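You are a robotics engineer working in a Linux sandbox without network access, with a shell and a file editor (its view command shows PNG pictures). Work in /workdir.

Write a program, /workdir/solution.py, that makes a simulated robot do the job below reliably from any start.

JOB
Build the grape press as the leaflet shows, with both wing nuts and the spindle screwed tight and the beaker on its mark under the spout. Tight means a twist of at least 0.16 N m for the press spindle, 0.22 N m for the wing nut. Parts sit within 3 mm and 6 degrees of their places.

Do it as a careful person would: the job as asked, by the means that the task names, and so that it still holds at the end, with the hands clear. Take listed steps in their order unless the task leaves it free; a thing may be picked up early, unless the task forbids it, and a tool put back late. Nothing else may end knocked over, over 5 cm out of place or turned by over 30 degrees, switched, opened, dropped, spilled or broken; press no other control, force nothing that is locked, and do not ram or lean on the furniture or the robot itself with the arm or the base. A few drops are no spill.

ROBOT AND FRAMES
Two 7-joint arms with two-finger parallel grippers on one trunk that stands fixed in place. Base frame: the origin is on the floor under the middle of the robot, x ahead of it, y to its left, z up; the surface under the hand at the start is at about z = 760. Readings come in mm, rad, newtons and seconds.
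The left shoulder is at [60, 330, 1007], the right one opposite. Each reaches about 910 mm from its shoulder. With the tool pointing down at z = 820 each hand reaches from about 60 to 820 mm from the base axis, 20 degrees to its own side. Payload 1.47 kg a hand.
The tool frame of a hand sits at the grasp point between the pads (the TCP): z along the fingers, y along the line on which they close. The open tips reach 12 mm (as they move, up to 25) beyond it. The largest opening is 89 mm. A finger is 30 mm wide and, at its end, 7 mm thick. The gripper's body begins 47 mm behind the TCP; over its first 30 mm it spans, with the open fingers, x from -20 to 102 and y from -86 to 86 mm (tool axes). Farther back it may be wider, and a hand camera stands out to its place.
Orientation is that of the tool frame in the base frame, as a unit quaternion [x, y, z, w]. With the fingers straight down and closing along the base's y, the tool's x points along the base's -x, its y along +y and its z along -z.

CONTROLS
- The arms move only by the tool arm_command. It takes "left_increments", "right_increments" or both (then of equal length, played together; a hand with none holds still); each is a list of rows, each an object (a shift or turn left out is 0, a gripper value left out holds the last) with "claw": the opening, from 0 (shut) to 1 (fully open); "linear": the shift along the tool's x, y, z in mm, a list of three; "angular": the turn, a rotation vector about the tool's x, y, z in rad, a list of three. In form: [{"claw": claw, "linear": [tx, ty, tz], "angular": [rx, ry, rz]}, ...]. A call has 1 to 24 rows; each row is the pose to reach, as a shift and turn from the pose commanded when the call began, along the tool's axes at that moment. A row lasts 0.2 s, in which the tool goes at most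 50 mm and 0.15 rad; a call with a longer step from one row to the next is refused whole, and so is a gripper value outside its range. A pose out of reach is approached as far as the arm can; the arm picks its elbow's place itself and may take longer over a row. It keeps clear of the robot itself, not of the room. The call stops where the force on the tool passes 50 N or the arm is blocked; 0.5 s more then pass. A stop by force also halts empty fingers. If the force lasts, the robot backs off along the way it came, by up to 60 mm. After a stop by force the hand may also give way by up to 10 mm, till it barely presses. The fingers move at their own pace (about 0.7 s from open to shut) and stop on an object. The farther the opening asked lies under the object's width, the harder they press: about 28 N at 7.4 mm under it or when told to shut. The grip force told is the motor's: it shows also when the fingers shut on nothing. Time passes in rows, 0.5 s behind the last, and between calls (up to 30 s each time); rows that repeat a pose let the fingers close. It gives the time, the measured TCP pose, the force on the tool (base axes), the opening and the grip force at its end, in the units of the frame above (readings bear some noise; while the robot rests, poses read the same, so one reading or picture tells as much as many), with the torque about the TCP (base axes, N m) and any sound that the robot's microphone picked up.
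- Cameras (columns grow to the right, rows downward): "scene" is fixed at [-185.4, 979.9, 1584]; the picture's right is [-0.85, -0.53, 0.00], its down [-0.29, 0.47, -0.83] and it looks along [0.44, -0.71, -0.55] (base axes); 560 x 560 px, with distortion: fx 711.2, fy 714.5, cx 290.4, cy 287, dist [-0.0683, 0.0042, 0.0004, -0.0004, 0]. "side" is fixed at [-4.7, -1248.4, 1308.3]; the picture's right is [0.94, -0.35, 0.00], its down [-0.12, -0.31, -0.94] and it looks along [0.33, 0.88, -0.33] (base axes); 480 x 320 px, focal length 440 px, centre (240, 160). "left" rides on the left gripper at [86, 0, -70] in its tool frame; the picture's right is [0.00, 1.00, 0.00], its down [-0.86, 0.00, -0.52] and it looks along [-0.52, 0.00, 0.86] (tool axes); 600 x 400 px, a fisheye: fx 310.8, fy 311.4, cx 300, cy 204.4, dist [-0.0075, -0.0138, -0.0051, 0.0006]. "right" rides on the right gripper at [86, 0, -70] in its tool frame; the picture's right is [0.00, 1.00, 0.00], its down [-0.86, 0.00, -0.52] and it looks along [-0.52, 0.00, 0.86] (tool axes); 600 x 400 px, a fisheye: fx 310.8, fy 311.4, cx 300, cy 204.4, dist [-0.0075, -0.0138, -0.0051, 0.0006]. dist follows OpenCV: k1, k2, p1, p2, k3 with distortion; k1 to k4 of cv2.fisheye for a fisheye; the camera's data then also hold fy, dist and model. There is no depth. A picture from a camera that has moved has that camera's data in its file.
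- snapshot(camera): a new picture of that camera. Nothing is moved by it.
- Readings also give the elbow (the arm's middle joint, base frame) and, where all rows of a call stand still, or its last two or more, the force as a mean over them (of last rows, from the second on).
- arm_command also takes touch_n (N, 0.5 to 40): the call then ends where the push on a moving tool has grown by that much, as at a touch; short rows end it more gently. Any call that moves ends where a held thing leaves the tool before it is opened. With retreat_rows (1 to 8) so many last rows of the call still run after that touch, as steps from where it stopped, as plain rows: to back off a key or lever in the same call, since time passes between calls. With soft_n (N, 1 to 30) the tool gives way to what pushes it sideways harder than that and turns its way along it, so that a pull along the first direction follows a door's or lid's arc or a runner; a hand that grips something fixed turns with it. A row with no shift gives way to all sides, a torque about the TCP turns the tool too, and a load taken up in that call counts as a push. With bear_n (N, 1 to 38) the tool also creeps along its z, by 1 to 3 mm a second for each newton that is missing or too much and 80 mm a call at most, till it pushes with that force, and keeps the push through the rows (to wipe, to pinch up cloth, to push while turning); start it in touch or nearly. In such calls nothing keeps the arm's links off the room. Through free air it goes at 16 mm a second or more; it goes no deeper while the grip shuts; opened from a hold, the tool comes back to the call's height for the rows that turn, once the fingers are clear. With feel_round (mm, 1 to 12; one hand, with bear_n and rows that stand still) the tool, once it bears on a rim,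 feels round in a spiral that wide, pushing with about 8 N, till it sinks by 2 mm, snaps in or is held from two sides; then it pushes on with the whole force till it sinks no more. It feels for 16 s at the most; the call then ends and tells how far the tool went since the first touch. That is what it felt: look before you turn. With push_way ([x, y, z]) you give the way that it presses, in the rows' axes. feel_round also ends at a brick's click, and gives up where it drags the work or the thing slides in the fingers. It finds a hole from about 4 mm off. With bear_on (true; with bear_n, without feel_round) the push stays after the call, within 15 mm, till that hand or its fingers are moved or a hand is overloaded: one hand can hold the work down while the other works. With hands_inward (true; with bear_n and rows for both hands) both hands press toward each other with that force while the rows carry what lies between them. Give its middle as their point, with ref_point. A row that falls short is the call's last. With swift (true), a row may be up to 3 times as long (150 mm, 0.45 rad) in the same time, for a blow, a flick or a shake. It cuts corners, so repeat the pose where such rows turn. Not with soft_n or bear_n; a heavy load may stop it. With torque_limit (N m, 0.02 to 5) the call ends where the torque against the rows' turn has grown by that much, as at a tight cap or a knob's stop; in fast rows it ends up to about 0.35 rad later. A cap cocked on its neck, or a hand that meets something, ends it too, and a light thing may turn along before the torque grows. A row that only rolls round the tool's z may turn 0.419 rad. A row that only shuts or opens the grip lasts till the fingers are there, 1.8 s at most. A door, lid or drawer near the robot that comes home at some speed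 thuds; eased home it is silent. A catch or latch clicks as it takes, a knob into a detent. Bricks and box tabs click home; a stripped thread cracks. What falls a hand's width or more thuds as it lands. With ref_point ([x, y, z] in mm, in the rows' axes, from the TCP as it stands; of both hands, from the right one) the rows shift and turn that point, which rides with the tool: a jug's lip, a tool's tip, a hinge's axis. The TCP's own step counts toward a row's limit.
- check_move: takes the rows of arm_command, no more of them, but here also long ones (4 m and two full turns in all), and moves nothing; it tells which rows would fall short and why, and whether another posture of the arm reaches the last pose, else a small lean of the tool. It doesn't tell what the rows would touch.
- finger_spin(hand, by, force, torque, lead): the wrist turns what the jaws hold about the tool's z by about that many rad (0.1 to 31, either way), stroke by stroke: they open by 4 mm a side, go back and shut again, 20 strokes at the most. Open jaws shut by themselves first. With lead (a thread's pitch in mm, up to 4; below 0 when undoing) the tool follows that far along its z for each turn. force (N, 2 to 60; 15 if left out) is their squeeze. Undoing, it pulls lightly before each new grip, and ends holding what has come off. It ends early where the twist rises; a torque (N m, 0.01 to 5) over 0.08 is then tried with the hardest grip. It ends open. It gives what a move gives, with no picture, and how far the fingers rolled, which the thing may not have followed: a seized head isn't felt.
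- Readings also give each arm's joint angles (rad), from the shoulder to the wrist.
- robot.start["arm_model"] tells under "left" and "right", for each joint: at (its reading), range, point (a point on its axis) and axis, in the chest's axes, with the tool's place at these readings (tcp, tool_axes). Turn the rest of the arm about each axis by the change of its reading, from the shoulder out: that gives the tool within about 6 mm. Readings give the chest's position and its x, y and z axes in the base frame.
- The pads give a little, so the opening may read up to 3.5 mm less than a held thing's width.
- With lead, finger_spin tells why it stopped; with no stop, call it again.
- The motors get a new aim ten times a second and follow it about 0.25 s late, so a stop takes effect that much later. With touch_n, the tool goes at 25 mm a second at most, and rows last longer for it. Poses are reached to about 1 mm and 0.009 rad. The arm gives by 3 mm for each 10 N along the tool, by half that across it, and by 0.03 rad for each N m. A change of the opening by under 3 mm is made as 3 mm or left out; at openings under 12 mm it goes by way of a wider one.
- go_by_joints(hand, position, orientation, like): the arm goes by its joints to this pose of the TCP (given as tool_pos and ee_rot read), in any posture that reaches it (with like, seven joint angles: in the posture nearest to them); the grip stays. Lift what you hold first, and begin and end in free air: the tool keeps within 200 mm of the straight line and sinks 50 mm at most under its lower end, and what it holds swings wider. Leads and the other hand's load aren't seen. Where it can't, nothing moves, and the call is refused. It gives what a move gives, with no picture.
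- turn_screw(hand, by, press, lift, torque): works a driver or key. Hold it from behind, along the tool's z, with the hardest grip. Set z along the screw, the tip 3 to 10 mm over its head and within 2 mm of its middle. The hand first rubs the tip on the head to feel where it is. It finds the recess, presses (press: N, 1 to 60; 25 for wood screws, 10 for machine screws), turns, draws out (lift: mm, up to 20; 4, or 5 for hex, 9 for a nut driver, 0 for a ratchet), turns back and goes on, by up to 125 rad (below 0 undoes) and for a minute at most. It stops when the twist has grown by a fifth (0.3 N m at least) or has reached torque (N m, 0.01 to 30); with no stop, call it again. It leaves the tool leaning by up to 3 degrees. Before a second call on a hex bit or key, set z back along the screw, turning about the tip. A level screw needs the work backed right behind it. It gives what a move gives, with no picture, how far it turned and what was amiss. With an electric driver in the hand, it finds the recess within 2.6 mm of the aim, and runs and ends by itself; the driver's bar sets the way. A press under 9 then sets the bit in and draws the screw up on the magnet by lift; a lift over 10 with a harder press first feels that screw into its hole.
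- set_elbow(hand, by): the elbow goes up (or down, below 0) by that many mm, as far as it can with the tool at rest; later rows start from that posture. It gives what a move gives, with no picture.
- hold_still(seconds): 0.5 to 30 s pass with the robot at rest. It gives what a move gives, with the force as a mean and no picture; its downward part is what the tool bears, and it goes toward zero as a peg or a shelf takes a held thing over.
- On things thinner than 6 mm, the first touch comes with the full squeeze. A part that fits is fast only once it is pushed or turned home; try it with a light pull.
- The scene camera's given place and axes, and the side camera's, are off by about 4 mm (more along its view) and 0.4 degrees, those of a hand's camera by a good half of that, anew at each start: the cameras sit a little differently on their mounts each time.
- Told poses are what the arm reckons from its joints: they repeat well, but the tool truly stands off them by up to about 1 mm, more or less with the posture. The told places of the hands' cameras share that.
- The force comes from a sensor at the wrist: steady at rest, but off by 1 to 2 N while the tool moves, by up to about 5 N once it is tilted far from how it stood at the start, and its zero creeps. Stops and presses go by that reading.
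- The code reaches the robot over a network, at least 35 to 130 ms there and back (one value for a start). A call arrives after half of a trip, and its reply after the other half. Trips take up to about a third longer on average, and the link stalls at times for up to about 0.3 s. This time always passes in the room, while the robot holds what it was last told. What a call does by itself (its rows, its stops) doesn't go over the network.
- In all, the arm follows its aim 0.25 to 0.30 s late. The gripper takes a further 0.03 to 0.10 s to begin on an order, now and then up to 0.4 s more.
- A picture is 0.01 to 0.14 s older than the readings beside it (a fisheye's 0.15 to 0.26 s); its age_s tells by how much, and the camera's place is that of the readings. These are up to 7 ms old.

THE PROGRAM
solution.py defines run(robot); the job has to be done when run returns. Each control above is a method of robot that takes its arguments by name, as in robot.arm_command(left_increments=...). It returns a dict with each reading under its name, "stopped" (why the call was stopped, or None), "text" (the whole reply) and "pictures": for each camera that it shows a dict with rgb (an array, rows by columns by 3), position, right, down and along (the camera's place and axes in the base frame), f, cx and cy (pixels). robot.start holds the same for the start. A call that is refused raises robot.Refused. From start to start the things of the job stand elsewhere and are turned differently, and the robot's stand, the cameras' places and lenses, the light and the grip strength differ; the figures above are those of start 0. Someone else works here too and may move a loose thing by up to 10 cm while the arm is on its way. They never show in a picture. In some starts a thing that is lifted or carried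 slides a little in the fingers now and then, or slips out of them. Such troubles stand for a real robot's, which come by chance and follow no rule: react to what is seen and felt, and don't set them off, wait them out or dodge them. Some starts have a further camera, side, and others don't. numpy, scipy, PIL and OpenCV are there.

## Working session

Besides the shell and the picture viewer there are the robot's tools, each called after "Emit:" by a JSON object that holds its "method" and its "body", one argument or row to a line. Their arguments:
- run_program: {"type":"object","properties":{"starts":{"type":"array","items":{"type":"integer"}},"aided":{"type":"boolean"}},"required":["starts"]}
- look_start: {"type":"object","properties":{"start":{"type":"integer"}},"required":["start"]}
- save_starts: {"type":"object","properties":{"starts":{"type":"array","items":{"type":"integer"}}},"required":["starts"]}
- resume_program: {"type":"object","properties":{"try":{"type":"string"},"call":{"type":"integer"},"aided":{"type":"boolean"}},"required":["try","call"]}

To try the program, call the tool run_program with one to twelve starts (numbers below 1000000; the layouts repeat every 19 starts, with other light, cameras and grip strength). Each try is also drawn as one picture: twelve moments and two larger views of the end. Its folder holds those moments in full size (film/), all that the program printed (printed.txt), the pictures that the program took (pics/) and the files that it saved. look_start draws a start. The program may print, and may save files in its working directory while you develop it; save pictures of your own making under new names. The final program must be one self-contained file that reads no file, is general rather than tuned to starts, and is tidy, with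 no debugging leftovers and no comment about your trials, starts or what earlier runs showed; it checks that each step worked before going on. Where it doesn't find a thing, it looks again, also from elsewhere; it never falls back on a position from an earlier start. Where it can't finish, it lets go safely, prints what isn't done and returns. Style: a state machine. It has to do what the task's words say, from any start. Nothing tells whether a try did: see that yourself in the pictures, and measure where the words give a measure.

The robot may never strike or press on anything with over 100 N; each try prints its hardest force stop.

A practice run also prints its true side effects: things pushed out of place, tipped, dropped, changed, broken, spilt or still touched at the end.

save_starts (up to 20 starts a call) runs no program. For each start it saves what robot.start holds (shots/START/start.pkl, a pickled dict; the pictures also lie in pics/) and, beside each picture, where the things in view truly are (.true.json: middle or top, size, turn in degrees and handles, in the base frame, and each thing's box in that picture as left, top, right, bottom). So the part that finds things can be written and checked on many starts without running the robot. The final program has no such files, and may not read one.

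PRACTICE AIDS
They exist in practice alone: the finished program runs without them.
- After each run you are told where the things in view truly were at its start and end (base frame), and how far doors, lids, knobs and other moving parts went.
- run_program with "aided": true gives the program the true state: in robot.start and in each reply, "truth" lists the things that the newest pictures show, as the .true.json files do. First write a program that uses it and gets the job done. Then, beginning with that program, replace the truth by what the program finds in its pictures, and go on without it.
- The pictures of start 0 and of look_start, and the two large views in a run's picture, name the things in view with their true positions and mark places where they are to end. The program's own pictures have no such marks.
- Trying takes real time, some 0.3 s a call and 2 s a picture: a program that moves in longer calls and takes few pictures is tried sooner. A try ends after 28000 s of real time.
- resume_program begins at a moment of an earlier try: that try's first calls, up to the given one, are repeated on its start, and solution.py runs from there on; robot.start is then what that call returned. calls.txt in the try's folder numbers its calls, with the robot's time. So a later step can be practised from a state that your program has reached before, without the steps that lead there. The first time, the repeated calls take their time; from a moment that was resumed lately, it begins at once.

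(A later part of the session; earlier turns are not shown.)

```bash
cd /workdir; cat src/d_reach.py src/e_arm.py src/f_scene.py
```

```text
# ---------------------------------------------------------------- reach and room

def downward(position, heading, pitch=0.0):
    """A tool pose with the camera on the side of a heading; pitch tips the fingers away from that side."""
    return flat(*position, heading) @ turn(EX * math.pi) @ turn(-EY * pitch)


class Chain:
    """The joints of one arm."""

    def __init__(self, model, chest):
        self.at = np.array(model['at'], float)
        self.low, self.high = np.array(model['range'], float).T
        self.points, self.axes = apply(chest, model['point']), unit(np.array(model['axis']) @ chest[:3, :3].T)
        self.tool = chest @ frame(model['tcp'], model['tool_axes'][2], model['tool_axes'][0])
        self.shoulder = self.points[0]
        self.twists = np.zeros((7, 4, 4))
        self.twists[:, :3, :3] = np.cross(np.eye(3), self.axes[:, None])
        self.twists[:, :3, 3] = np.cross(self.points, self.axes)
        self.squares = self.twists @ self.twists
        side = np.sign(self.shoulder[1])
        self.parking = self.postures(downward(self.shoulder + (140, 310 * side, 130), 1.15 * side))[0]
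        mirrored = np.vstack([self.joints(self.links(self.parking))[[0, 3, 4]], self.pose(self.parking)[:3, 3]]) * (1, -1, 1)
        self.other_arm = Room(Solid(np.vstack([end + 80 * np.array(directions(45)) for end in ends]))
                              for ends in zip(mirrored, mirrored[1:]))

    def roll(self, q):
        """How far the last joint has rolled the hand the way that tightens a thread."""
        return q[6] * np.sign(self.axes[6] @ self.tool[:3, 2])

    def links(self, q):
        change = (q - self.at)[:, None, None]
        out = np.eye(4) + np.sin(change) * self.twists + (1 - np.cos(change)) * self.squares
        for i in range(1, 7):
            out[i] = out[i - 1] @ out[i]
        return out

    def joints(self, links):
        return np.einsum('nij,nj->ni', links[:, :3, :3], self.points) + links[:, :3, 3]

    def pose(self, q):
        return self.links(q)[6] @ self.tool

    def jacobian(self, links):
        axes = np.einsum('nij,nj->ni', links[:, :3, :3], self.axes)
        return np.hstack([cross(axes, (links[6] @ self.tool)[:3, 3] - self.joints(links)) / 300, axes]).T

    def solve(self, T, q, stiff=1.0, rounds=24):
        """The joint angles nearest to q for a tool pose; stiff holds the upper arm's roll back."""
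        ease = np.array([1, 1, 1 / stiff, 1, 1, 1, 1])
        for _ in range(rounds):
            links = self.links(q)
            now = links[6] @ self.tool
            error = np.concatenate([(T[:3, 3] - now[:3, 3]) / 300, rotvec(T @ inv(now))])
            if np.abs(error).max() < 1e-3:
                return q
            J = self.jacobian(links)
            change = ease * (J.T @ np.linalg.solve((J * ease) @ J.T + 1e-3 * np.eye(6), error))
            q = q + change * min(1, 0.5 / np.abs(change).max())
        return None

    def strain(self, q):
        """0 for an easy posture, over 1 for one too near a joint's end, a stretched arm or a straight wrist."""
        room = np.minimum(q - self.low, self.high - q).min()
        agility = np.linalg.svd(self.jacobian(self.links(q)), compute_uv=False)[-1]
        return max(0, (0.45 - room) / 0.35, (0.24 - agility) / 0.15)

    def postures(self, T):
        """The elbow-up postures that reach a tool pose, the easiest first."""
        wrist = T[:3, 3] - 247 * T[:3, 2] - self.shoulder
        if np.linalg.norm(wrist) > 730:
            return []
        found = []
        for roll, bend in ((0, 1.3), (1.2, 0.9), (-1.2, 0.9), (0, -0.7)):
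            q = np.array([math.atan2(wrist[1], wrist[0]) * self.axes[0, 2], 0, 0, 1.4, roll, bend, 0])
            q = self.solve(T, q, stiff=40)
            if q is not None:
                q[[0, 2, 4, 6]] = wrap(q[[0, 2, 4, 6]])
                if self.strain(q) < 1 and abs(q[2]) < 0.8 and abs(q[4]) < 2.4:
                    found.append(q)
                    if q[5] > 0.6 and abs(q[4]) < 1.2:
                        break
        return sorted(found, key=lambda q: self.strain(q) + 0.3 * abs(q[4]))

    def follow(self, poses, q):
        """The postures along a row of tool poses, or None if the arm can't follow them at ease."""
        path = []
        for T in poses:
            after = self.solve(T, q, rounds=15)
            if after is None or self.strain(after) > 1:
                return None
            path.append(q := after)
        return path

    def balls(self, q):
        """Balls (centre, radius) round the forearm and the wrist."""
        _, _, _, elbow, wrist, _, flange = self.joints(links := self.links(q))
        side = links[5, :3, :3] @ self.axes[5]
        runs = ((elbow, wrist, 72, 6), (wrist - 25 * side, wrist + 25 * side, 58, 2),
                (wrist, flange - 90 * links[6, :3, :3] @ self.tool[:3, 2], 55, 3))
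        return np.vstack([np.column_stack([np.linspace(a, b, n), np.full(n, r)]) for a, b, r, n in runs])

    def clear(self, q, hand, room, berth):
        """Whether the arm keeps a berth from a room, and together with its hand from the other, parked arm."""
        balls = self.balls(q)
        return (room.clearance(balls, berth) >= berth
                and self.other_arm.clearance(np.vstack([balls, placed(hand, self.pose(q))]), berth) >= berth)


@functools.cache
def hand_balls(gap, fine):
    """The gripper and its camera in the tool's frame, in groups of balls; the fingers come first."""
    tip, fingers, knuckles = finger_tip(gap), [], []
    for s in (-1, 1):
        side = [(0, 0), (7, 0), (13.5, -26), (13.5, -44), (0, -44)]
        finger = Solid([(x, s * (gap / 2 + y), tip + z) for x in (-15, 15) for y, z in side])
        fingers.append(skin(finger, 3.5 if fine else 14))
        side = [(0, tip - 42), (17, tip - 42), (44, -47), (52, -90), (-10, -90)]
        knuckles.append(Solid([(x, s * (gap / 2 + y), z) for x in (-19, 19) for y, z in side]))
    body = [Solid([(x * w, y, z) for x in (-1, 1) for y in (-53, 53) for w, z in ((18, -50), (35, -110), (35, -160))]),
            block(-58, -32, -25, 25, -122, -82), block(74, 112, -14, 14, -102, -66),
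            block(37, 88, -14, 14, -130, -90), drum(46, -260, -160, n=8)]
    if not fine:
        return [np.vstack(fingers + [skin(s, 22, 6) for s in knuckles + body])]
    return fingers + [skin(s, 7, 3) for s in knuckles] + [skin(s, 9, 5) for s in body]


def placed(balls, T):
    return np.column_stack([apply(T, balls[:, :3]), balls[:, 3]])


class Room:
    """Solids to keep clear of."""

    def __init__(self, solids):
        self.solids = list(solids)
        self.low = np.array([s.corners.min(0) for s in self.solids])
        self.high = np.array([s.corners.max(0) for s in self.solids])

    def clearance(self, balls, enough):
        """The least distance of some balls from the solids, exact up to enough."""
        points, reach = balls[:, :3], balls[:, 3:] + enough
        near = ((self.low < (points + reach).max(0)) & (self.high > (points - reach).min(0))).all(1)
        for k in np.nonzero(near)[0]:
            close = ((points + reach > self.low[k]) & (points - reach < self.high[k])).all(1)
            if close.any():
                enough = min(enough, (self.solids[k].distance(points[close]) - balls[close, 3]).min())
        return enough

    def ground(self, xy):
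        """The height of the uppermost solid at each of some places."""
        height = np.full(len(xy), TABLE)
        for solid in self.solids:
            up = solid.planes[solid.planes[:, 2] > 0.1]
            top = (-(xy @ up[:, :2].T + up[:, 3]) / up[:, 2]).min(1)
            height = np.where(solid.distance(np.column_stack([xy, top])) < 0.1, np.maximum(height, top), height)
        return height

    def hand_clearance(self, T, gap, least):
        """The hand's distance from the solids, up to 6 mm. It stops measuring once that is under least."""
        clearance = 6.0
        for balls in hand_balls(round(gap), True):
            if clearance >= least:
                clearance = self.clearance(placed(balls, T), clearance)
        return clearance


# ---------------------------------------------------------------- moving

OPEN = 89.0


class Trouble(Exception):
    """A step did not work; the state machine decides what to do about it."""


class Arm:
    def __init__(self, robot, name):
        self.robot, self.name = robot, name
        chest = pose(robot.start['chest position'], np.array(robot.start['chest axes']).T)
        self.chain = Chain(robot.start['arm_model'][name], chest)
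        self.camera = Camera()
        self.take(robot.start, True)

    def take(self, reply, lost_aim=False):
        """Takes in the readings of a reply."""
        def get(key):
            return np.array(reply[f'{self.name}_{key}'], float)
        self.T = pose(get('tool_pos'), Rotation.from_quat(get('ee_rot')).as_matrix())
        self.q, self.force, self.moment = get('joint angles'), get('force'), get('moment')
        self.gap, self.stopped, self.text = float(get('finger_gap')), reply['stopped'], reply['text']
        if lost_aim or apart(self.T, self.aim)[0] > 8:
            self.aim = self.T
        return reply

    @property
    def roll(self):
        return self.chain.roll(self.q)

    def play(self, poses, gap=None, **options):
        """Goes through tool poses, one a row. Tells whether it came to the end without a stop."""
        for first in range(0, len(poses), 24):
            rows, back, way = [], inv(self.aim), [self.aim, *poses[first:first + 24]]
            for T in way[1:]:
                rows.append({'linear': (back @ T)[:3, 3].tolist(), 'angular': rotvec(back @ T).tolist()})
                if gap is not None:
                    rows[-1]['claw'] = min(1.0, max(0.0, gap / OPEN))
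            reply = self.robot.arm_command(**{f'{self.name}_increments': rows}, **options)
            self.aim = way[-1]
            self.take(reply)
            if self.stopped:
                self.aim = self.T if 'torque_limit' in options else self.nearest_on(way)
                return False
        return True

    def nearest_on(self, way):
        """Where the commanded pose lies after a stop: on the way, as far along as the tool got."""
        def off(T):
            far, angle = apart(T, self.T)
            return far + 60 * angle
        rows = sorted(zip(way, way[1:]), key=lambda ends: off(ends[0]) + off(ends[1]) - apart(*ends)[0])
        best = min((between(*ends, share) for ends in rows[:2] for share in np.linspace(0, 1, 31)), key=off)
        return best if off(best) < 5 else self.T

    def glide(self, *targets, gap=None, pace=30.0, rest=0, **options):
        """Goes along straight lines, pace mm a row."""
        poses, start = [], self.aim
        for T in targets:
            far, angle = apart(start, T)
            n = math.ceil(max(far / pace, angle / min(0.12, pace / 150), 1e-6))
            poses += [between(start, T, (i + 1) / n) for i in range(n)]
            start = T
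        return self.play(poses + [start] * rest, gap, **options)

    def shift(self, by, **options):
        return self.glide(shifted(self.aim, by), **options)

    def feel(self, target, force, slow=8.0):
        """Goes to a pose, the last stretch slowly, or up to a touch. Tells whether the way was free."""
        far = max(apart(self.aim, target)[0], 0.1)
        shares = [*np.arange(20, far - slow, 20) / far, *np.arange(max(far - slow, 1), far, 2) / far, 1]
        return self.play([between(self.aim, target, share) for share in shares], touch_n=force)

    def trim(self):
        """Takes up what the tool lacks of its aim."""
        target, (far, angle) = self.aim, apart(self.T, self.aim)
        if far > 0.35 or angle > 0.004:
            self.aim = self.T
            self.glide(target)

    def jaws(self, gap):
        return self.play([self.aim], gap)

    def swing(self, q, T=None, splits=2):
        """Goes by the joints to a posture; in halves, and at last in rows, where the robot sees no way."""
        T = self.chain.pose(q) if T is None else T
        try:
            reply = self.robot.go_by_joints(hand=self.name, position=T[:3, 3].tolist(), like=q.tolist(),
                                            orientation=Rotation.from_matrix(T[:3, :3]).as_quat().tolist())
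        except self.robot.Refused:
            if not splits:
                return self.glide(T)
            return self.swing((self.q + q) / 2, None, splits - 1) and self.swing(q, T, splits - 1)
        self.aim = T
        self.take(reply)
        return not self.stopped

    def rest(self, seconds=0.5):
        self.take(self.robot.hold_still(seconds=seconds))

    def look(self):
        self.rest()
        picture = self.robot.snapshot(camera=self.name)['pictures'][self.name]
        told = frame(picture['position'], picture['along'], picture['right']) @ inv(MOUNT)
        return View(picture, self.camera, pose(self.T[:3, 3], told[:3, :3]), self.gap)


# ---------------------------------------------------------------- what stands where

class Thing:
    """A thing whose pose is known. A part that is in its place has a seat: that pose on the press."""

    def __init__(self, kind, T):
        self.kind, self.seat = kind, None
        self.move(T)

    def move(self, T):
        self.T, self.bodies, self.centre = T, self.kind.shape.bodies(T), apply(T, self.kind.middle)


class Scene:
    def __init__(self, shoulders):
        self.things = []
        self.fixtures = [block(-500, 1500, -1500, 1500, TABLE - 100, TABLE)]
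        self.fixtures += [drum(75, TABLE, 1080).at(pose((*shoulder[:2], 0))) for shoulder in shoulders]

    def loose(self, kind):
        return [thing for thing in self.things if thing.kind is kind and thing.seat is None]

    def one(self, kind):
        return next(iter(self.loose(kind)), None)

    def note(self, kind, T):
        self.things.append(Thing(kind, T))
        return self.things[-1]

    def bodies(self, *but):
        return [body for thing in self.things if thing not in but for body in thing.bodies]

    def fences(self):
        """What lies beyond the trays isn't known, so the hands keep high there."""
        if not self.one(LEAFLET):
            return [block(150, 1500, -1500, 1500, TABLE, 1030)]
        if not self.one(RACK):
            return [block(-300, 900, 150, 1200, TABLE, 900).at(self.one(PRESS).T)]
        return [fence.at(self.one(RACK).T) for fence in (block(-100, 900, 215, 900, TABLE, 930),
                                                         block(185, 900, 85, 900, TABLE, 810))]

    def room(self, *but, fenced=True):
        return Room(self.fixtures + self.bodies(*but) + (self.fences() if fenced else []))

    def settled(self, kind, fit, room):
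        """A part's fit, set level on the ground if the pictures allow that; None if it floats or sinks in."""
        if tilt_of(fit.T) < 0.15:
            T = flat(*apply(fit.T, kind.middle)[:2], 0, yaw_of(fit.T))
            T[2, 3] = np.percentile(room.ground(apply(T, kind.corners * 0.8)[:, :2]), 80) - kind.corners[:, 2].min()
            if abs(T[2, 3] - fit.T[2, 3]) < 12:
                level = Fit(kind.shape, T, fit.views, LEVEL, blockers=fit.blockers).run(5, 4, 3, 2)
                if level.match > fit.match - 0.13:
                    return level
        middle = np.array([[*apply(fit.T, kind.middle), 0]])
        if abs(room.clearance(placed(kind.balls, fit.T), 9) - 0.5) > 6 or room.clearance(middle, 2) < 2:
            return None
        corners = apply(fit.T, kind.corners)
        gaps = corners[:, 2] - room.ground(corners[:, :2])
        gap = gaps[gaps > -2.5].min(initial=9)
        if gap < 2.5:
            give = (3, 3, 0.15, 0.1, 0.1, 0.1)
            return Fit(kind.shape, shifted(fit.T, -gap * EZ), fit.views, give, blockers=fit.blockers).run(2, 2)
        return fit

    def search(self, kind, views, centre, half, wanted=1, unusual=False, count=5):
        """Looks for things of a kind in the square round a place. Notes and gives those that it finds."""
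        step, blockers, room = (12 if kind.level else 5), self.bodies(), self.room(fenced=False)
        xy = centre[:2] + grid(span(half, step), span(half, step))
        ground = np.full(len(xy), TABLE) if kind.level else room.ground(xy)
        places, fits, found = np.column_stack([xy, ground + kind.height]), [], []
        for leaflet in self.loose(LEAFLET):
            places = places[leaflet.bodies[0].distance(places - EZ * kind.height) > 1]
        for place in hints(kind, views, places, count, blockers):
            fits += spot(kind, views, place, kind.unusual if unusual else kind.usual, blockers,
                         half=42 if kind.level else 15, rise=18 if unusual else 9, tries=1 if kind.level else 3)
        for fit in sorted(fits, key=lambda fit: -fit.evidence):
            centre = apply(fit.T, kind.middle)
            new = all(np.linalg.norm(centre - other.centre) > 12 for other in self.things if other.kind is kind)
            if len(found) < wanted and new and fit.match > kind.sure and len(fit.views) > 1:
                if fit := fit if kind.level else self.settled(kind, fit, room):
                    found.append(self.note(kind, fit.T))
        return found

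    def refit(self, thing, views, give, *reaches, **options):
        return Fit(thing.kind.shape, thing.T, views, give, blockers=self.bodies(thing), **options).run(*reaches)

    def recognise(self, kind, views, poses, give, *but):
        """The best fit of a part from some likely poses; the things in but don't hide it."""
        blockers = self.bodies(*but)
        return best(Fit(kind.shape, T, views, give, blockers=blockers).run(*reaches)
                    for T in poses for reaches in ((3, 2, 2), (6, 4, 3, 2, 2)))

    def assembly(self, *but):
        """The shape of the press with the parts that are in their places."""
        shape = Shape(PRESS.shape.step).join(PRESS.shape)
        for thing in self.things:
            if thing.seat is not None and thing not in but:
                shape.join(thing.kind.rough, thing.seat)
        return shape

    def move_press(self, T):
        self.one(PRESS).move(T)
        for thing in self.things:
            if thing.seat is not None:
                thing.move(T @ thing.seat)

    def fit_press(self, views, T, give, *but, **options):
        """Fits the press as it stands; the things in but only hide it."""
        hiding = [thing for thing in self.things if thing.kind is not PRESS and (thing.seat is None or thing in but)]
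        return Fit(self.assembly(*but), T, views, (give, give, 0.4, 1e-3, 1e-3, give / 100),
                   blockers=[body for thing in hiding for body in thing.bodies], **options).run(6, 5, 4, 3, 2, 1.5)

    def find_staves(self, views):
        """Notes the staves that stand in the rails."""
        rack = self.one(RACK).T
        for stave in [self.note(STAVE, rack @ pose((x, y, BOARD))) for x in RAILS for y in span(104, 52)]:
            fit = self.refit(stave, views, (1, 4, 0.3, 1e-3, 1e-3, 1e-3), 6, 4, 3, 2)
            stave.move(fit.T)
            if fit.match < 0.4:
                self.things.remove(stave)
```

```bash
cd /workdir; cat src/g_plan.py src/h_steps.py src/i_pilot.py
```

```text
# ---------------------------------------------------------------- grips

FREE = 20.0
SLACK = 10.0
ACROSS_X = turn(EZ * math.pi / 2)


def lean(T):
    """How far a tool is from pointing straight down."""
    return math.pi - tilt_of(T)


class Grip:
    """A way to hold a part: the tool's pose in the part's frame."""

    def __init__(self, T, width, cost):
        self.T, self.width, self.cost = T, width, cost


class Pinch:
    """Two opposite faces of a part, across the y of a frame; xs and zs bound where they may be held.

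    skew: how far each face lies aside of the other, along x.
    """

    TURNS = [turn(EY * k * math.pi / 12) @ turn(EZ * flip) for k in range(24) for flip in (0, math.pi)]

    def __init__(self, T, width, xs, zs, cost=0.0, skew=0.0, step=2.5):
        self.T, self.width, self.cost, self.step = T, width, cost, step
        self.patches = np.array([grid(np.linspace(*xs, 5) + side * skew, [0], np.linspace(*zs, 5)) for side in (-1, 1)])

    @functools.cache
    def grips(self, k):
        """The grips with the tool in the k-th turn about the closing axis, the firmest first."""
        x, _, z = np.moveaxis(self.patches @ self.TURNS[k][:3, :3], 2, 0)
        out = []
        for aside, depth in grid(span(15, 1.2 * self.step), np.arange(z.min() + 2, z.max() + 8, self.step)):
            inside = np.minimum(15 - np.abs(x - x.mean() - aside), np.minimum(depth - z, 34 - depth + z))
            cover = np.clip(inside / 4, 0, 1).mean(1).min()
            if cover > 0.25:
                tcp = pose((x.mean() + aside, 0, depth - finger_tip(self.width)))
                cost = 1.5 * (1 - cover) ** 2 + 0.012 * abs(aside) + 0.003 * (depth - z.min())
                out.append(Grip(self.T @ self.TURNS[k] @ tcp, self.width, cost))
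        return sorted(out, key=lambda grip: grip.cost)


def spins(count, period=2 * math.pi):
    return [turn(EZ * period * k / count) for k in range(count)]


def flips(height):
    return [np.eye(4), pose((0, 0, height), rot(EX * math.pi))]


PINCHES = {
    STAVE: [Pinch(flip @ across, width, (-half, half), zs, cost + extra) for flip in flips(76)
            for across, width, half, cost in ((ACROSS_X, 9, 12, 0), (np.eye(4), 28, 3, 0.2))
            for zs, extra in (((54, 73), 0), ((34, 54), 0.5))]
    + [Pinch(pose((0, 0, 38), rot(EX * math.pi / 2)), 76, (-2.5, 2.5), (-12, 12), 1, step=1.5)],
    HOOP: [Pinch(spin, 7, (69, 88), (1, 15)) for spin in spins(2)]
    + [Pinch(spin @ pose((0, 64.5, 0)), 5.3, (-10, 10), (1, 15), 1) for spin in spins(8)],
    RING: [Pinch(spin, 7, (69, 88), (1, 13)) for spin in spins(2)]
    + [Pinch(spin @ pose((0, 59.5, 0)), 15, (-10, 10), (5, 19), 1) for spin in spins(8)],
    PLUNGER: [Pinch(spin, 24, (0, 0), zs, cost) for spin in spins(6, math.pi)
              for zs, cost in (((57, 75), 0), ((35, 55), 0.5))],
    YOKE: [Pinch(ACROSS_X, 30, (x - 10, x + 10), (2, 17), abs(x) / 80) for x in (0, -40, 40)],
    NUT: [Pinch(turn(EZ * roll) @ ACROSS_X, 39.7, (-0.5, 0.5), (15, 21), abs(roll) / 2, 13 * roll, 1)
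          for roll in (0, -0.13, 0.13, -0.26, 0.26)]
    + [Pinch(np.eye(4), 17, (-2, 2), (4, 12), 0.1)]
    + [Pinch(pose((0, 0, 11.1), rot(EX * math.pi / 2)), 22.2, xs, (-1.5, 1.5), cost, skew, 1.2)
       for xs, skew, cost in (((-1, 1), 10.5, 0.2), ((7, 12), 0, 0.8), ((-12, -7), 0, 0.8))],
    SPINDLE: [Pinch(spin, width, (0, 0), zs, cost) for spin in spins(12, math.pi)
              for width, zs, cost in ((51.5, (-2, 11), 0), (21.4, (-17, -6), 0.6), (9.5, (-45, -25), 1))]
    + [Pinch(spin @ pose((0, 0, 4.1), rot(EX * math.pi / 2)), 15.8, (-8, 8), (13, 23), 0.7) for spin in spins(12)],
    BEAKER: [Pinch(spin, 48, (0, 0), (14, 34)) for spin in spins(6, math.pi)],
}
SYMMETRIES = {
    STAVE: [spin @ flip for spin in spins(2) for flip in flips(76)],
    HOOP: [spin @ flip for spin in spins(2) for flip in flips(16)],
    RING: spins(2), YOKE: spins(2), PLUNGER: spins(12), NUT: spins(12), SPINDLE: spins(12), BEAKER: spins(12),
}


# ---------------------------------------------------------------- planning a carry

class Place:
    """Where a part is to be put down: the poses that will do, how deep it sinks in, and its way in from aside."""

    def __init__(self, poses, entry=0.0, aside=np.zeros(3), final=False):
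        self.poses, self.entry, self.aside, self.final = poses, entry, aside, final


class Carry:
    """A planned carry. The ways are rows of tool poses from the work out into free air."""

    def __init__(self, cost, arm, thing, grip, place, goal, ways, postures):
        self.cost, self.arm, self.thing, self.grip, self.place, self.goal = cost, arm, thing, grip, place, goal
        self.approach, self.lift, self.lower, self.leave = ways
        self.q_pick, self.q_place = postures


def load_balls(gap, kind=None, hold=None):
    """Balls round the hand and the part in it, in the tool's frame."""
    hand = hand_balls(round(gap), False)[0]
    return hand if kind is None else np.vstack([hand, placed(kind.balls, hold)])


def way_out(T, direction, room, balls, least=30.0):
    """Tool poses along a direction, up to the first one in free air."""
    way = [T]
    for far in np.arange(15, 240, 15):
        way.append(shifted(T, far * direction))
        if far >= least and room.clearance(placed(balls, way[-1]), FREE) >= FREE:
            return way
    return None


class Planner:
    """Finds an arm and a grip that take a part from where it lies to a place."""

    def __init__(self, arms, scene, thing, margin, failed=(), but=()):
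        self.arms, self.thing, self.margin, self.failed = arms, thing, margin, failed
        self.room = scene.room(thing, *but, fenced=margin > 0)
        self.own = Room(thing.kind.shape.solids)
        self.measured, self.reached = {}, {}

    @staticmethod
    def bearing(T):
        return tuple(np.rint(T[:3, :2].ravel() * 40))

    def postures(self, arm, T):
        key = (arm, *np.rint(T[:3, 3] / 40), self.bearing(T))
        if key not in self.reached:
            self.reached[key] = arm.chain.postures(T)
        return self.reached[key]

    def clearance(self, room, tool, gap):
        """The hand's clearance. A pose too near one that was found cramped needs no measuring."""
        earlier = self.measured.setdefault((room, gap, self.bearing(tool)), [])
        for position, clearance in earlier:
            far = math.dist(position, tool[:3, 3])
            if far < 0.3 or clearance + far < self.margin:
                return clearance
        earlier.append((tuple(tool[:3, 3]), room.hand_clearance(tool, gap, self.margin)))
        return earlier[-1][1]

    def elbow_room(self, grip, goal):
        """The hand's clearance at both ends together, or None if it doesn't fit in, open or shut."""
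        least = [6.0, 6.0]
        for gap, (end, T) in itertools.product((grip.width + SLACK, grip.width), enumerate((self.thing.T, goal))):
            least[end] = min(least[end], self.clearance(self.room, T @ grip.T, gap))
            if least[end] < self.margin:
                return None
        return sum(least) if self.clearance(self.own, grip.T, grip.width + SLACK) >= self.margin else None

    def doubt(self, grip):
        """What speaks against a grip that is like those that have failed."""
        gaps = [apart(self.thing.T @ grip.T, tool) for tool in self.failed]
        return sum(0.6 * max(0, 1 - far / 12 - angle / 0.5) for far, angle in gaps)

    def ways(self, grip, T, aside):
        """For the part at a pose: the ways out of the open hand and of the loaded hand, or None."""
        kind, tool, gap = self.thing.kind, T @ grip.T, grip.width + SLACK
        empty = way_out(tool, -tool[:3, 2], Room(self.room.solids + kind.shape.bodies(T)), load_balls(gap), 45)
        loaded = way_out(shifted(tool, aside), EZ, self.room, load_balls(grip.width, kind, inv(grip.T)))
        if empty and loaded and all(self.clearance(self.room, step, width) >= self.margin - 0.7
                                    for width, way in ((grip.width, loaded), (gap, empty)) for step in way[:7]):
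            return empty, loaded
        return None

    def posture(self, arm, first, second):
        """The strain and the posture with which an arm goes in along one way and out along another."""
        for q in self.postures(arm, first[0]):
            q = arm.chain.solve(first[-1], q, stiff=40)
            path = q is not None and arm.chain.follow([first[-1], first[0], second[-1]], q)
            if path and all(arm.chain.clear(q, load_balls(OPEN), self.room, 14) for q in path):
                return max(map(arm.chain.strain, path)), q
        return None

    def options(self, place):
        """The tool's turns at both ends that are worth trying, the most upright first."""
        out = []
        for pinch in PINCHES[self.thing.kind]:
            for k, turned in enumerate(Pinch.TURNS):
                tool = pinch.T @ turned
                if (low := lean(self.thing.T @ tool)) < 1.2:
                    out += [(pinch.cost + 0.7 * low ** 2 + 0.6 * high ** 2, pinch, k, goal)
                            for goal in place.poses if (high := lean(goal @ tool)) < 1.75]
        return sorted(out, key=lambda option: option[0])

    def carries(self, grip, place, goal, cost):
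        """The carries with one grip, one for each arm that can do it."""
        arms = [arm for arm in self.arms if all(self.postures(arm, T @ grip.T) for T in (self.thing.T, goal))]
        here = arms and self.ways(grip, self.thing.T, np.zeros(3))
        there = here and self.ways(grip, goal, place.aside)
        for arm in arms if there else ():
            start = self.posture(arm, *here)
            end = start and self.posture(arm, *there[::-1])
            if end:
                yield Carry(cost + 0.4 * max(start[0], end[0]) ** 2 + 0.1 * self.arms.index(arm), arm, self.thing,
                            grip, place, goal, (*here, *there[::-1]), (start[1], end[1]))

    def carry(self, place):
        """The best carry to a place, or None."""
        found, bound = [], np.inf
        for base, pinch, k, goal in self.options(place):
            if base > bound or len(found) > 12:
                break
            fitting = []
            for grip in pinch.grips(k):
                if base + grip.cost > bound or len(fitting) > 8:
                    break
                if (room := self.elbow_room(grip, goal)) is not None:
                    fitting.append((base + grip.cost + 0.05 * (12 - room) + self.doubt(grip), grip))
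            for cost, grip in sorted(fitting, key=lambda pair: pair[0])[:3]:
                if cost < bound and (carries := list(self.carries(grip, place, goal, cost))):
                    found += carries
                    bound = min(carry.cost for carry in found) - 0.08
                    break
        return min(found, key=lambda carry: carry.cost, default=None)


# ---------------------------------------------------------------- changing the grip

ON_SIDE = turn(EX * math.pi / 2)
RESTS = {
    STAVE: [(turn(EY * math.pi / 2), SYMMETRIES[STAVE])],
    NUT: [(np.eye(4), spins(12)), (ON_SIDE, spins(2))],
    SPINDLE: [(turn(EX * 1.22), spins(6))],
    BEAKER: [(np.eye(4), spins(12)), (ON_SIDE, spins(12))],
    **{kind: [(np.eye(4), SYMMETRIES[kind])] for kind in (HOOP, RING, YOKE, PLUNGER)},
}


def holders(kind, rack):
    """The places on the rack that hold a part ready for a firm grip."""
    if kind is STAVE:
        return [Place([rack @ pose((x, y, BOARD)) @ same for same in SYMMETRIES[kind]], 15)
                for y in span(104, 52) for x in RAILS[::-1]]
    if kind is NUT:
        return [Place([rack @ flat(x, y, 792.3, yaw) @ ON_SIDE @ same for same in spins(2)])
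                for y in (-70, 20) for x in RAILS[::-1] for yaw in (0, math.pi)]
    return [Place([rack @ pose(BLOCK + 18 * EZ) @ same for same in spins(12)], 38)] if kind is SPINDLE else []


def perches(scene, thing):
    """Free places to put a part down for a new grip."""
    kind, places, spots = thing.kind, holders(thing.kind, scene.one(RACK).T), []
    standing = Room([body for body in scene.bodies(thing) if body.corners[:, 2].max() > BOARD + 1])
    for tray in (MAT, RACK):
        points = apply(scene.one(tray).T, grid(span(100, 20), span(80, 20), [BOARD]))
        spots.append(max(points, key=lambda point: standing.clearance(np.array([[*point, 0]]), 120)))
    for (rest, symmetries), spot_ in itertools.product(RESTS[kind], spots):
        on_ground = shifted(rest, -np.array([*apply(rest, kind.middle)[:2], apply(rest, kind.corners)[:, 2].min()]))
        for spin in spins(6) if tilt_of(rest) > 0.1 or len(symmetries) < 4 else spins(1):
            places.append(Place([pose(spot_) @ spin @ on_ground @ same for same in symmetries]))
    others = scene.room(thing, scene.one(RACK), scene.one(MAT), fenced=False)
    return [place for place in places if others.clearance(placed(kind.balls, place.poses[0]), 6) >= 6
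            and min(far + 50 * angle for far, angle in (apart(T, thing.T) for T in place.poses)) > 20]


def detour(arms, scene, thing, place, margin, failed):
    """A carry to a perch from which a part can be taken to its place; else to any perch, or None."""
    planner, fallback = Planner(arms, scene, thing, margin, failed), None
    for perch in perches(scene, thing)[:16]:
        if carry := planner.carry(perch):
            if Planner(arms, scene, Thing(thing.kind, carry.goal), margin, but=[thing]).carry(place):
                return carry
            fallback = fallback or carry
    return fallback


# ---------------------------------------------------------------- the leaflet's steps

class Thread:
    """How a part is screwed down: its pitch, how far it sinks and the twist (N m) that it is given.

    Its head looks alike after a turn by period. It is held across its width, the fingertips at
    the height tips, and the fingers pass round it when they are opened to sweep.
    """

    def __init__(self, pitch, sink, twist, period, width, tips, sweep):
        self.pitch, self.sink, self.twist = pitch, sink, twist
        self.period, self.width, self.tips, self.sweep = period, width, tips, sweep


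class Step:
    """One part and its seat, in the frame of the press."""

    def __init__(self, kind, seat, entry, push, aside=(0, 0, 0), thread=None):
        self.kind, self.seat, self.entry, self.push = kind, seat, entry, push
        self.aside, self.thread = np.array(aside, float), thread

    def place(self, press):
        return Place([press @ self.seat @ symmetry for symmetry in SYMMETRIES[self.kind]],
                     self.entry, press[:3, :3] @ self.aside, final=True)

    def seatings(self, press):
        """The poses in which the part may be seen in its seat."""
        if not self.thread:
            return [press @ self.seat]
        period, sink = self.thread.period, self.thread.sink
        return [press @ shifted(self.seat, -EZ * sunk) @ spin
                for sunk in np.linspace(0, sink, round(sink / 3)) for spin in spins(round(period / 0.35), period)]

    def nearest(self, T):
        """The way of sitting in the seat that is most like a pose on the press."""
        if len(SYMMETRIES[self.kind]) > 4:
            sunk = np.clip(self.seat[2, 3] - T[2, 3], 0, self.thread.sink if self.thread else 0)
            return flat(*self.seat[:2, 3], self.seat[2, 3] - sunk, yaw_of(T))
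        return min((self.seat @ same for same in SYMMETRIES[self.kind]), key=lambda seat: apart(seat, T)[1])

    def fits(self, T):
        """Whether a pose on the press is near enough to the seat."""
        seat = self.nearest(T)
        off = math.dist(apply(seat, self.kind.middle), apply(T, self.kind.middle))
        return off < 2.5 and apart(seat, T)[1] < (0.16 if self.thread else 0.08)


NUT_THREAD = Thread(pitch=1.25, sink=7.5, twist=0.37, period=math.pi, width=17, tips=4, sweep=52)
SPINDLE_THREAD = Thread(pitch=2, sink=13, twist=0.25, period=math.pi / 3, width=51.5, tips=-6, sweep=63)
STEPS = [
    *(Step(STAVE, slot_frame(k) @ pose((0, 0, PLATE - 16)), 16, 10) for k in (0, 1, -1, 2, -2, 3, -3, 4, -4, 5)),
    Step(HOOP, pose((0, 0, PLATE)), 60, 8),
    Step(RING, pose((0, 0, PLATE + 44)), 16, 8),
    Step(PLUNGER, pose((0, 0, PLATE)), 63, 6),
    Step(YOKE, pose((0, 0, SHOULDER)), 32, 8),
    *(Step(NUT, pose((0, y, ROD_TOP - 6.5)), 6.5, 5, thread=NUT_THREAD) for y in (100, -100)),
    Step(SPINDLE, pose((0, 0, SHOULDER + 49)), 25, 5, thread=SPINDLE_THREAD),
    Step(BEAKER, pose((-118, 0, BOARD + 2)), 0, 4, aside=(-22, 0, 3)),
]


# ---------------------------------------------------------------- through free air

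CRUISE = TABLE + 110
BERTH = 12.0


def eye_pose(point, distance, heading, slant):
    """The tool pose whose camera faces a point from the side of a heading, slant off the vertical."""
    T = downward((0, 0, 0), heading, slant - math.asin(-MOUNT[0, 2]))
    eye = T @ MOUNT
    return shifted(T, point - distance * eye[:3, 2] - eye[:3, 3])


class Pilot:
    """Takes one arm at a time through free air, while the other is parked."""

    def __init__(self, arms, scene):
        self.arms, self.scene, self.active = arms, scene, list(arms)
        self.phase = 0.0

    @staticmethod
    def ascent(arm, T, q, balls):
        """Tool poses and postures over a pose, from cruising height up."""
        stops, least = [], max(0, CRUISE - placed(balls, T)[:, 2].min())
        for rise in least + np.arange(0, 260, 50):
            high = shifted(T, rise * EZ)
            q = arm.chain.solve(high, q, stiff=40)
            if q is None or (rise > least and arm.chain.strain(q) > 1.1):
                break
            stops.append((high, q))
        return stops

    @staticmethod
    def clear(arm, start, end, balls, room):
        """Whether an arm can swing from one posture to another."""
        for q in np.linspace(start, end, 3 + int(np.abs(end - start) @ (16, 16, 12, 14, 8, 8, 4)))[1:-1]:
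            hand = placed(balls, arm.chain.pose(q))
            if hand[:, 2].min() < CRUISE - 25 or room.clearance(hand, BERTH) < BERTH:
                return False
            if not arm.chain.clear(q, balls, room, BERTH):
                return False
        return True

    def route(self, arm, T, q, balls, room):
        """The tool poses and postures between which an arm swings on its way to a pose."""
        ups, downs = self.ascent(arm, arm.aim, arm.q, balls), self.ascent(arm, T, q, balls)
        for i, j in sorted(itertools.product(range(len(ups)), range(len(downs))), key=sum):
            if self.clear(arm, ups[i][1], downs[j][1], balls, room):
                return [ups[i], downs[j]]
        for (_, start), (_, end) in zip(ups[-1:], downs[-1:]):
            for shoulder, elbow in ((-0.4, 1.9), (-0.1, 1.2), (-0.7, 1.6)):
                via = (start + end) / 2
                via[[1, 3]] = shoulder, elbow
                if self.clear(arm, start, via, balls, room) and self.clear(arm, via, end, balls, room):
                    return [ups[-1], (arm.chain.pose(via), via), downs[-1]]
        raise Trouble('there is no free way for the arm')

    def travel(self, arm, T, q, gap=None, held=None, hold=None):
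        """Goes to a tool pose in free air; gap is the opening wanted there."""
        self.park(next(other for other in self.arms if other is not arm))
        self.active = [arm]
        self.fly(arm, T, q, gap, held, hold)

    def fly(self, arm, T, q, gap=None, held=None, hold=None):
        balls = load_balls(arm.gap, held and held.kind, hold)
        (first, start), *stops = self.route(arm, T, q, balls, self.scene.room(held))
        moving = apart(first, arm.aim)[0] < 1 or arm.glide(first)
        for stop, end in stops:
            pieces = 1 + int(np.abs(end - start)[:6].max() / 1.3)
            for k in range(1, pieces + 1):
                moving = moving and arm.swing(start + (end - start) * k / pieces, stop if k == pieces else None)
            start = end
        if apart(T, stops[-1][0])[0] > 1 or (gap and abs(gap - arm.gap) > 2):
            moving = moving and arm.glide(T, gap=gap)
        if not moving or apart(arm.T, T)[0] > 8:
            raise Trouble(f'the {arm.name} arm was stopped on its way')

    def park(self, arm):
        if arm in self.active:
            self.fly(arm, arm.chain.pose(arm.chain.parking), arm.chain.parking)
            self.active.remove(arm)

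    def outlooks(self, arm, point, distance, slants):
        """For each slant, a pose and posture from which an arm's camera sees a point; as unlike as may be."""
        room, balls = self.scene.room(), load_balls(OPEN)
        blockers = [body for body in self.scene.bodies() if body.distance(point) > 15]
        chosen, bearings = [], []
        for slant in slants:
            options = []
            for heading in self.phase + np.arange(12) * math.pi / 6:
                T = eye_pose(point, distance, heading, slant)
                eye, hand = (T @ MOUNT)[:3, 3], placed(balls, T)
                if room.clearance(hand, FREE) < FREE or any(body.hides(point[None], eye)[0] for body in blockers):
                    continue
                for q in arm.chain.postures(T)[:1]:
                    if arm.chain.clear(q, balls, room, FREE):
                        novelty = min([abs(wrap(heading - other)) for other in bearings], default=2)
                        effort = arm.chain.strain(q) ** 2 + 0.1 * abs(q[4]) + 0.02 * abs(q[6] - arm.q[6])
                        options.append((effort - min(novelty, 2), heading, T, q))
            if options:
                _, heading, T, q = min(options, key=lambda option: option[0])
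                bearings.append(heading), chosen.append((T, q))
        return sorted(chosen, key=lambda outlook: outlook[1][6], reverse=bool(arm.q[6] > 0))

    def look_at(self, point, distance, slants, arm=None):
        """Pictures of a point from several sides, never twice from the same places."""
        self.phase += 0.2
        best = []
        for each in [arm] if arm else sorted(self.arms, key=lambda each: each not in self.active):
            for far in (distance, distance + 60, distance + 130):
                if len(best) < len(slants) and len(outlooks := self.outlooks(each, point, far, slants)) > len(best):
                    arm, best = each, outlooks
        views = []
        for T, q in best:
            with contextlib.suppress(Trouble):
                self.travel(arm, T, q, OPEN)
                views.append(arm.look())
        return views
```

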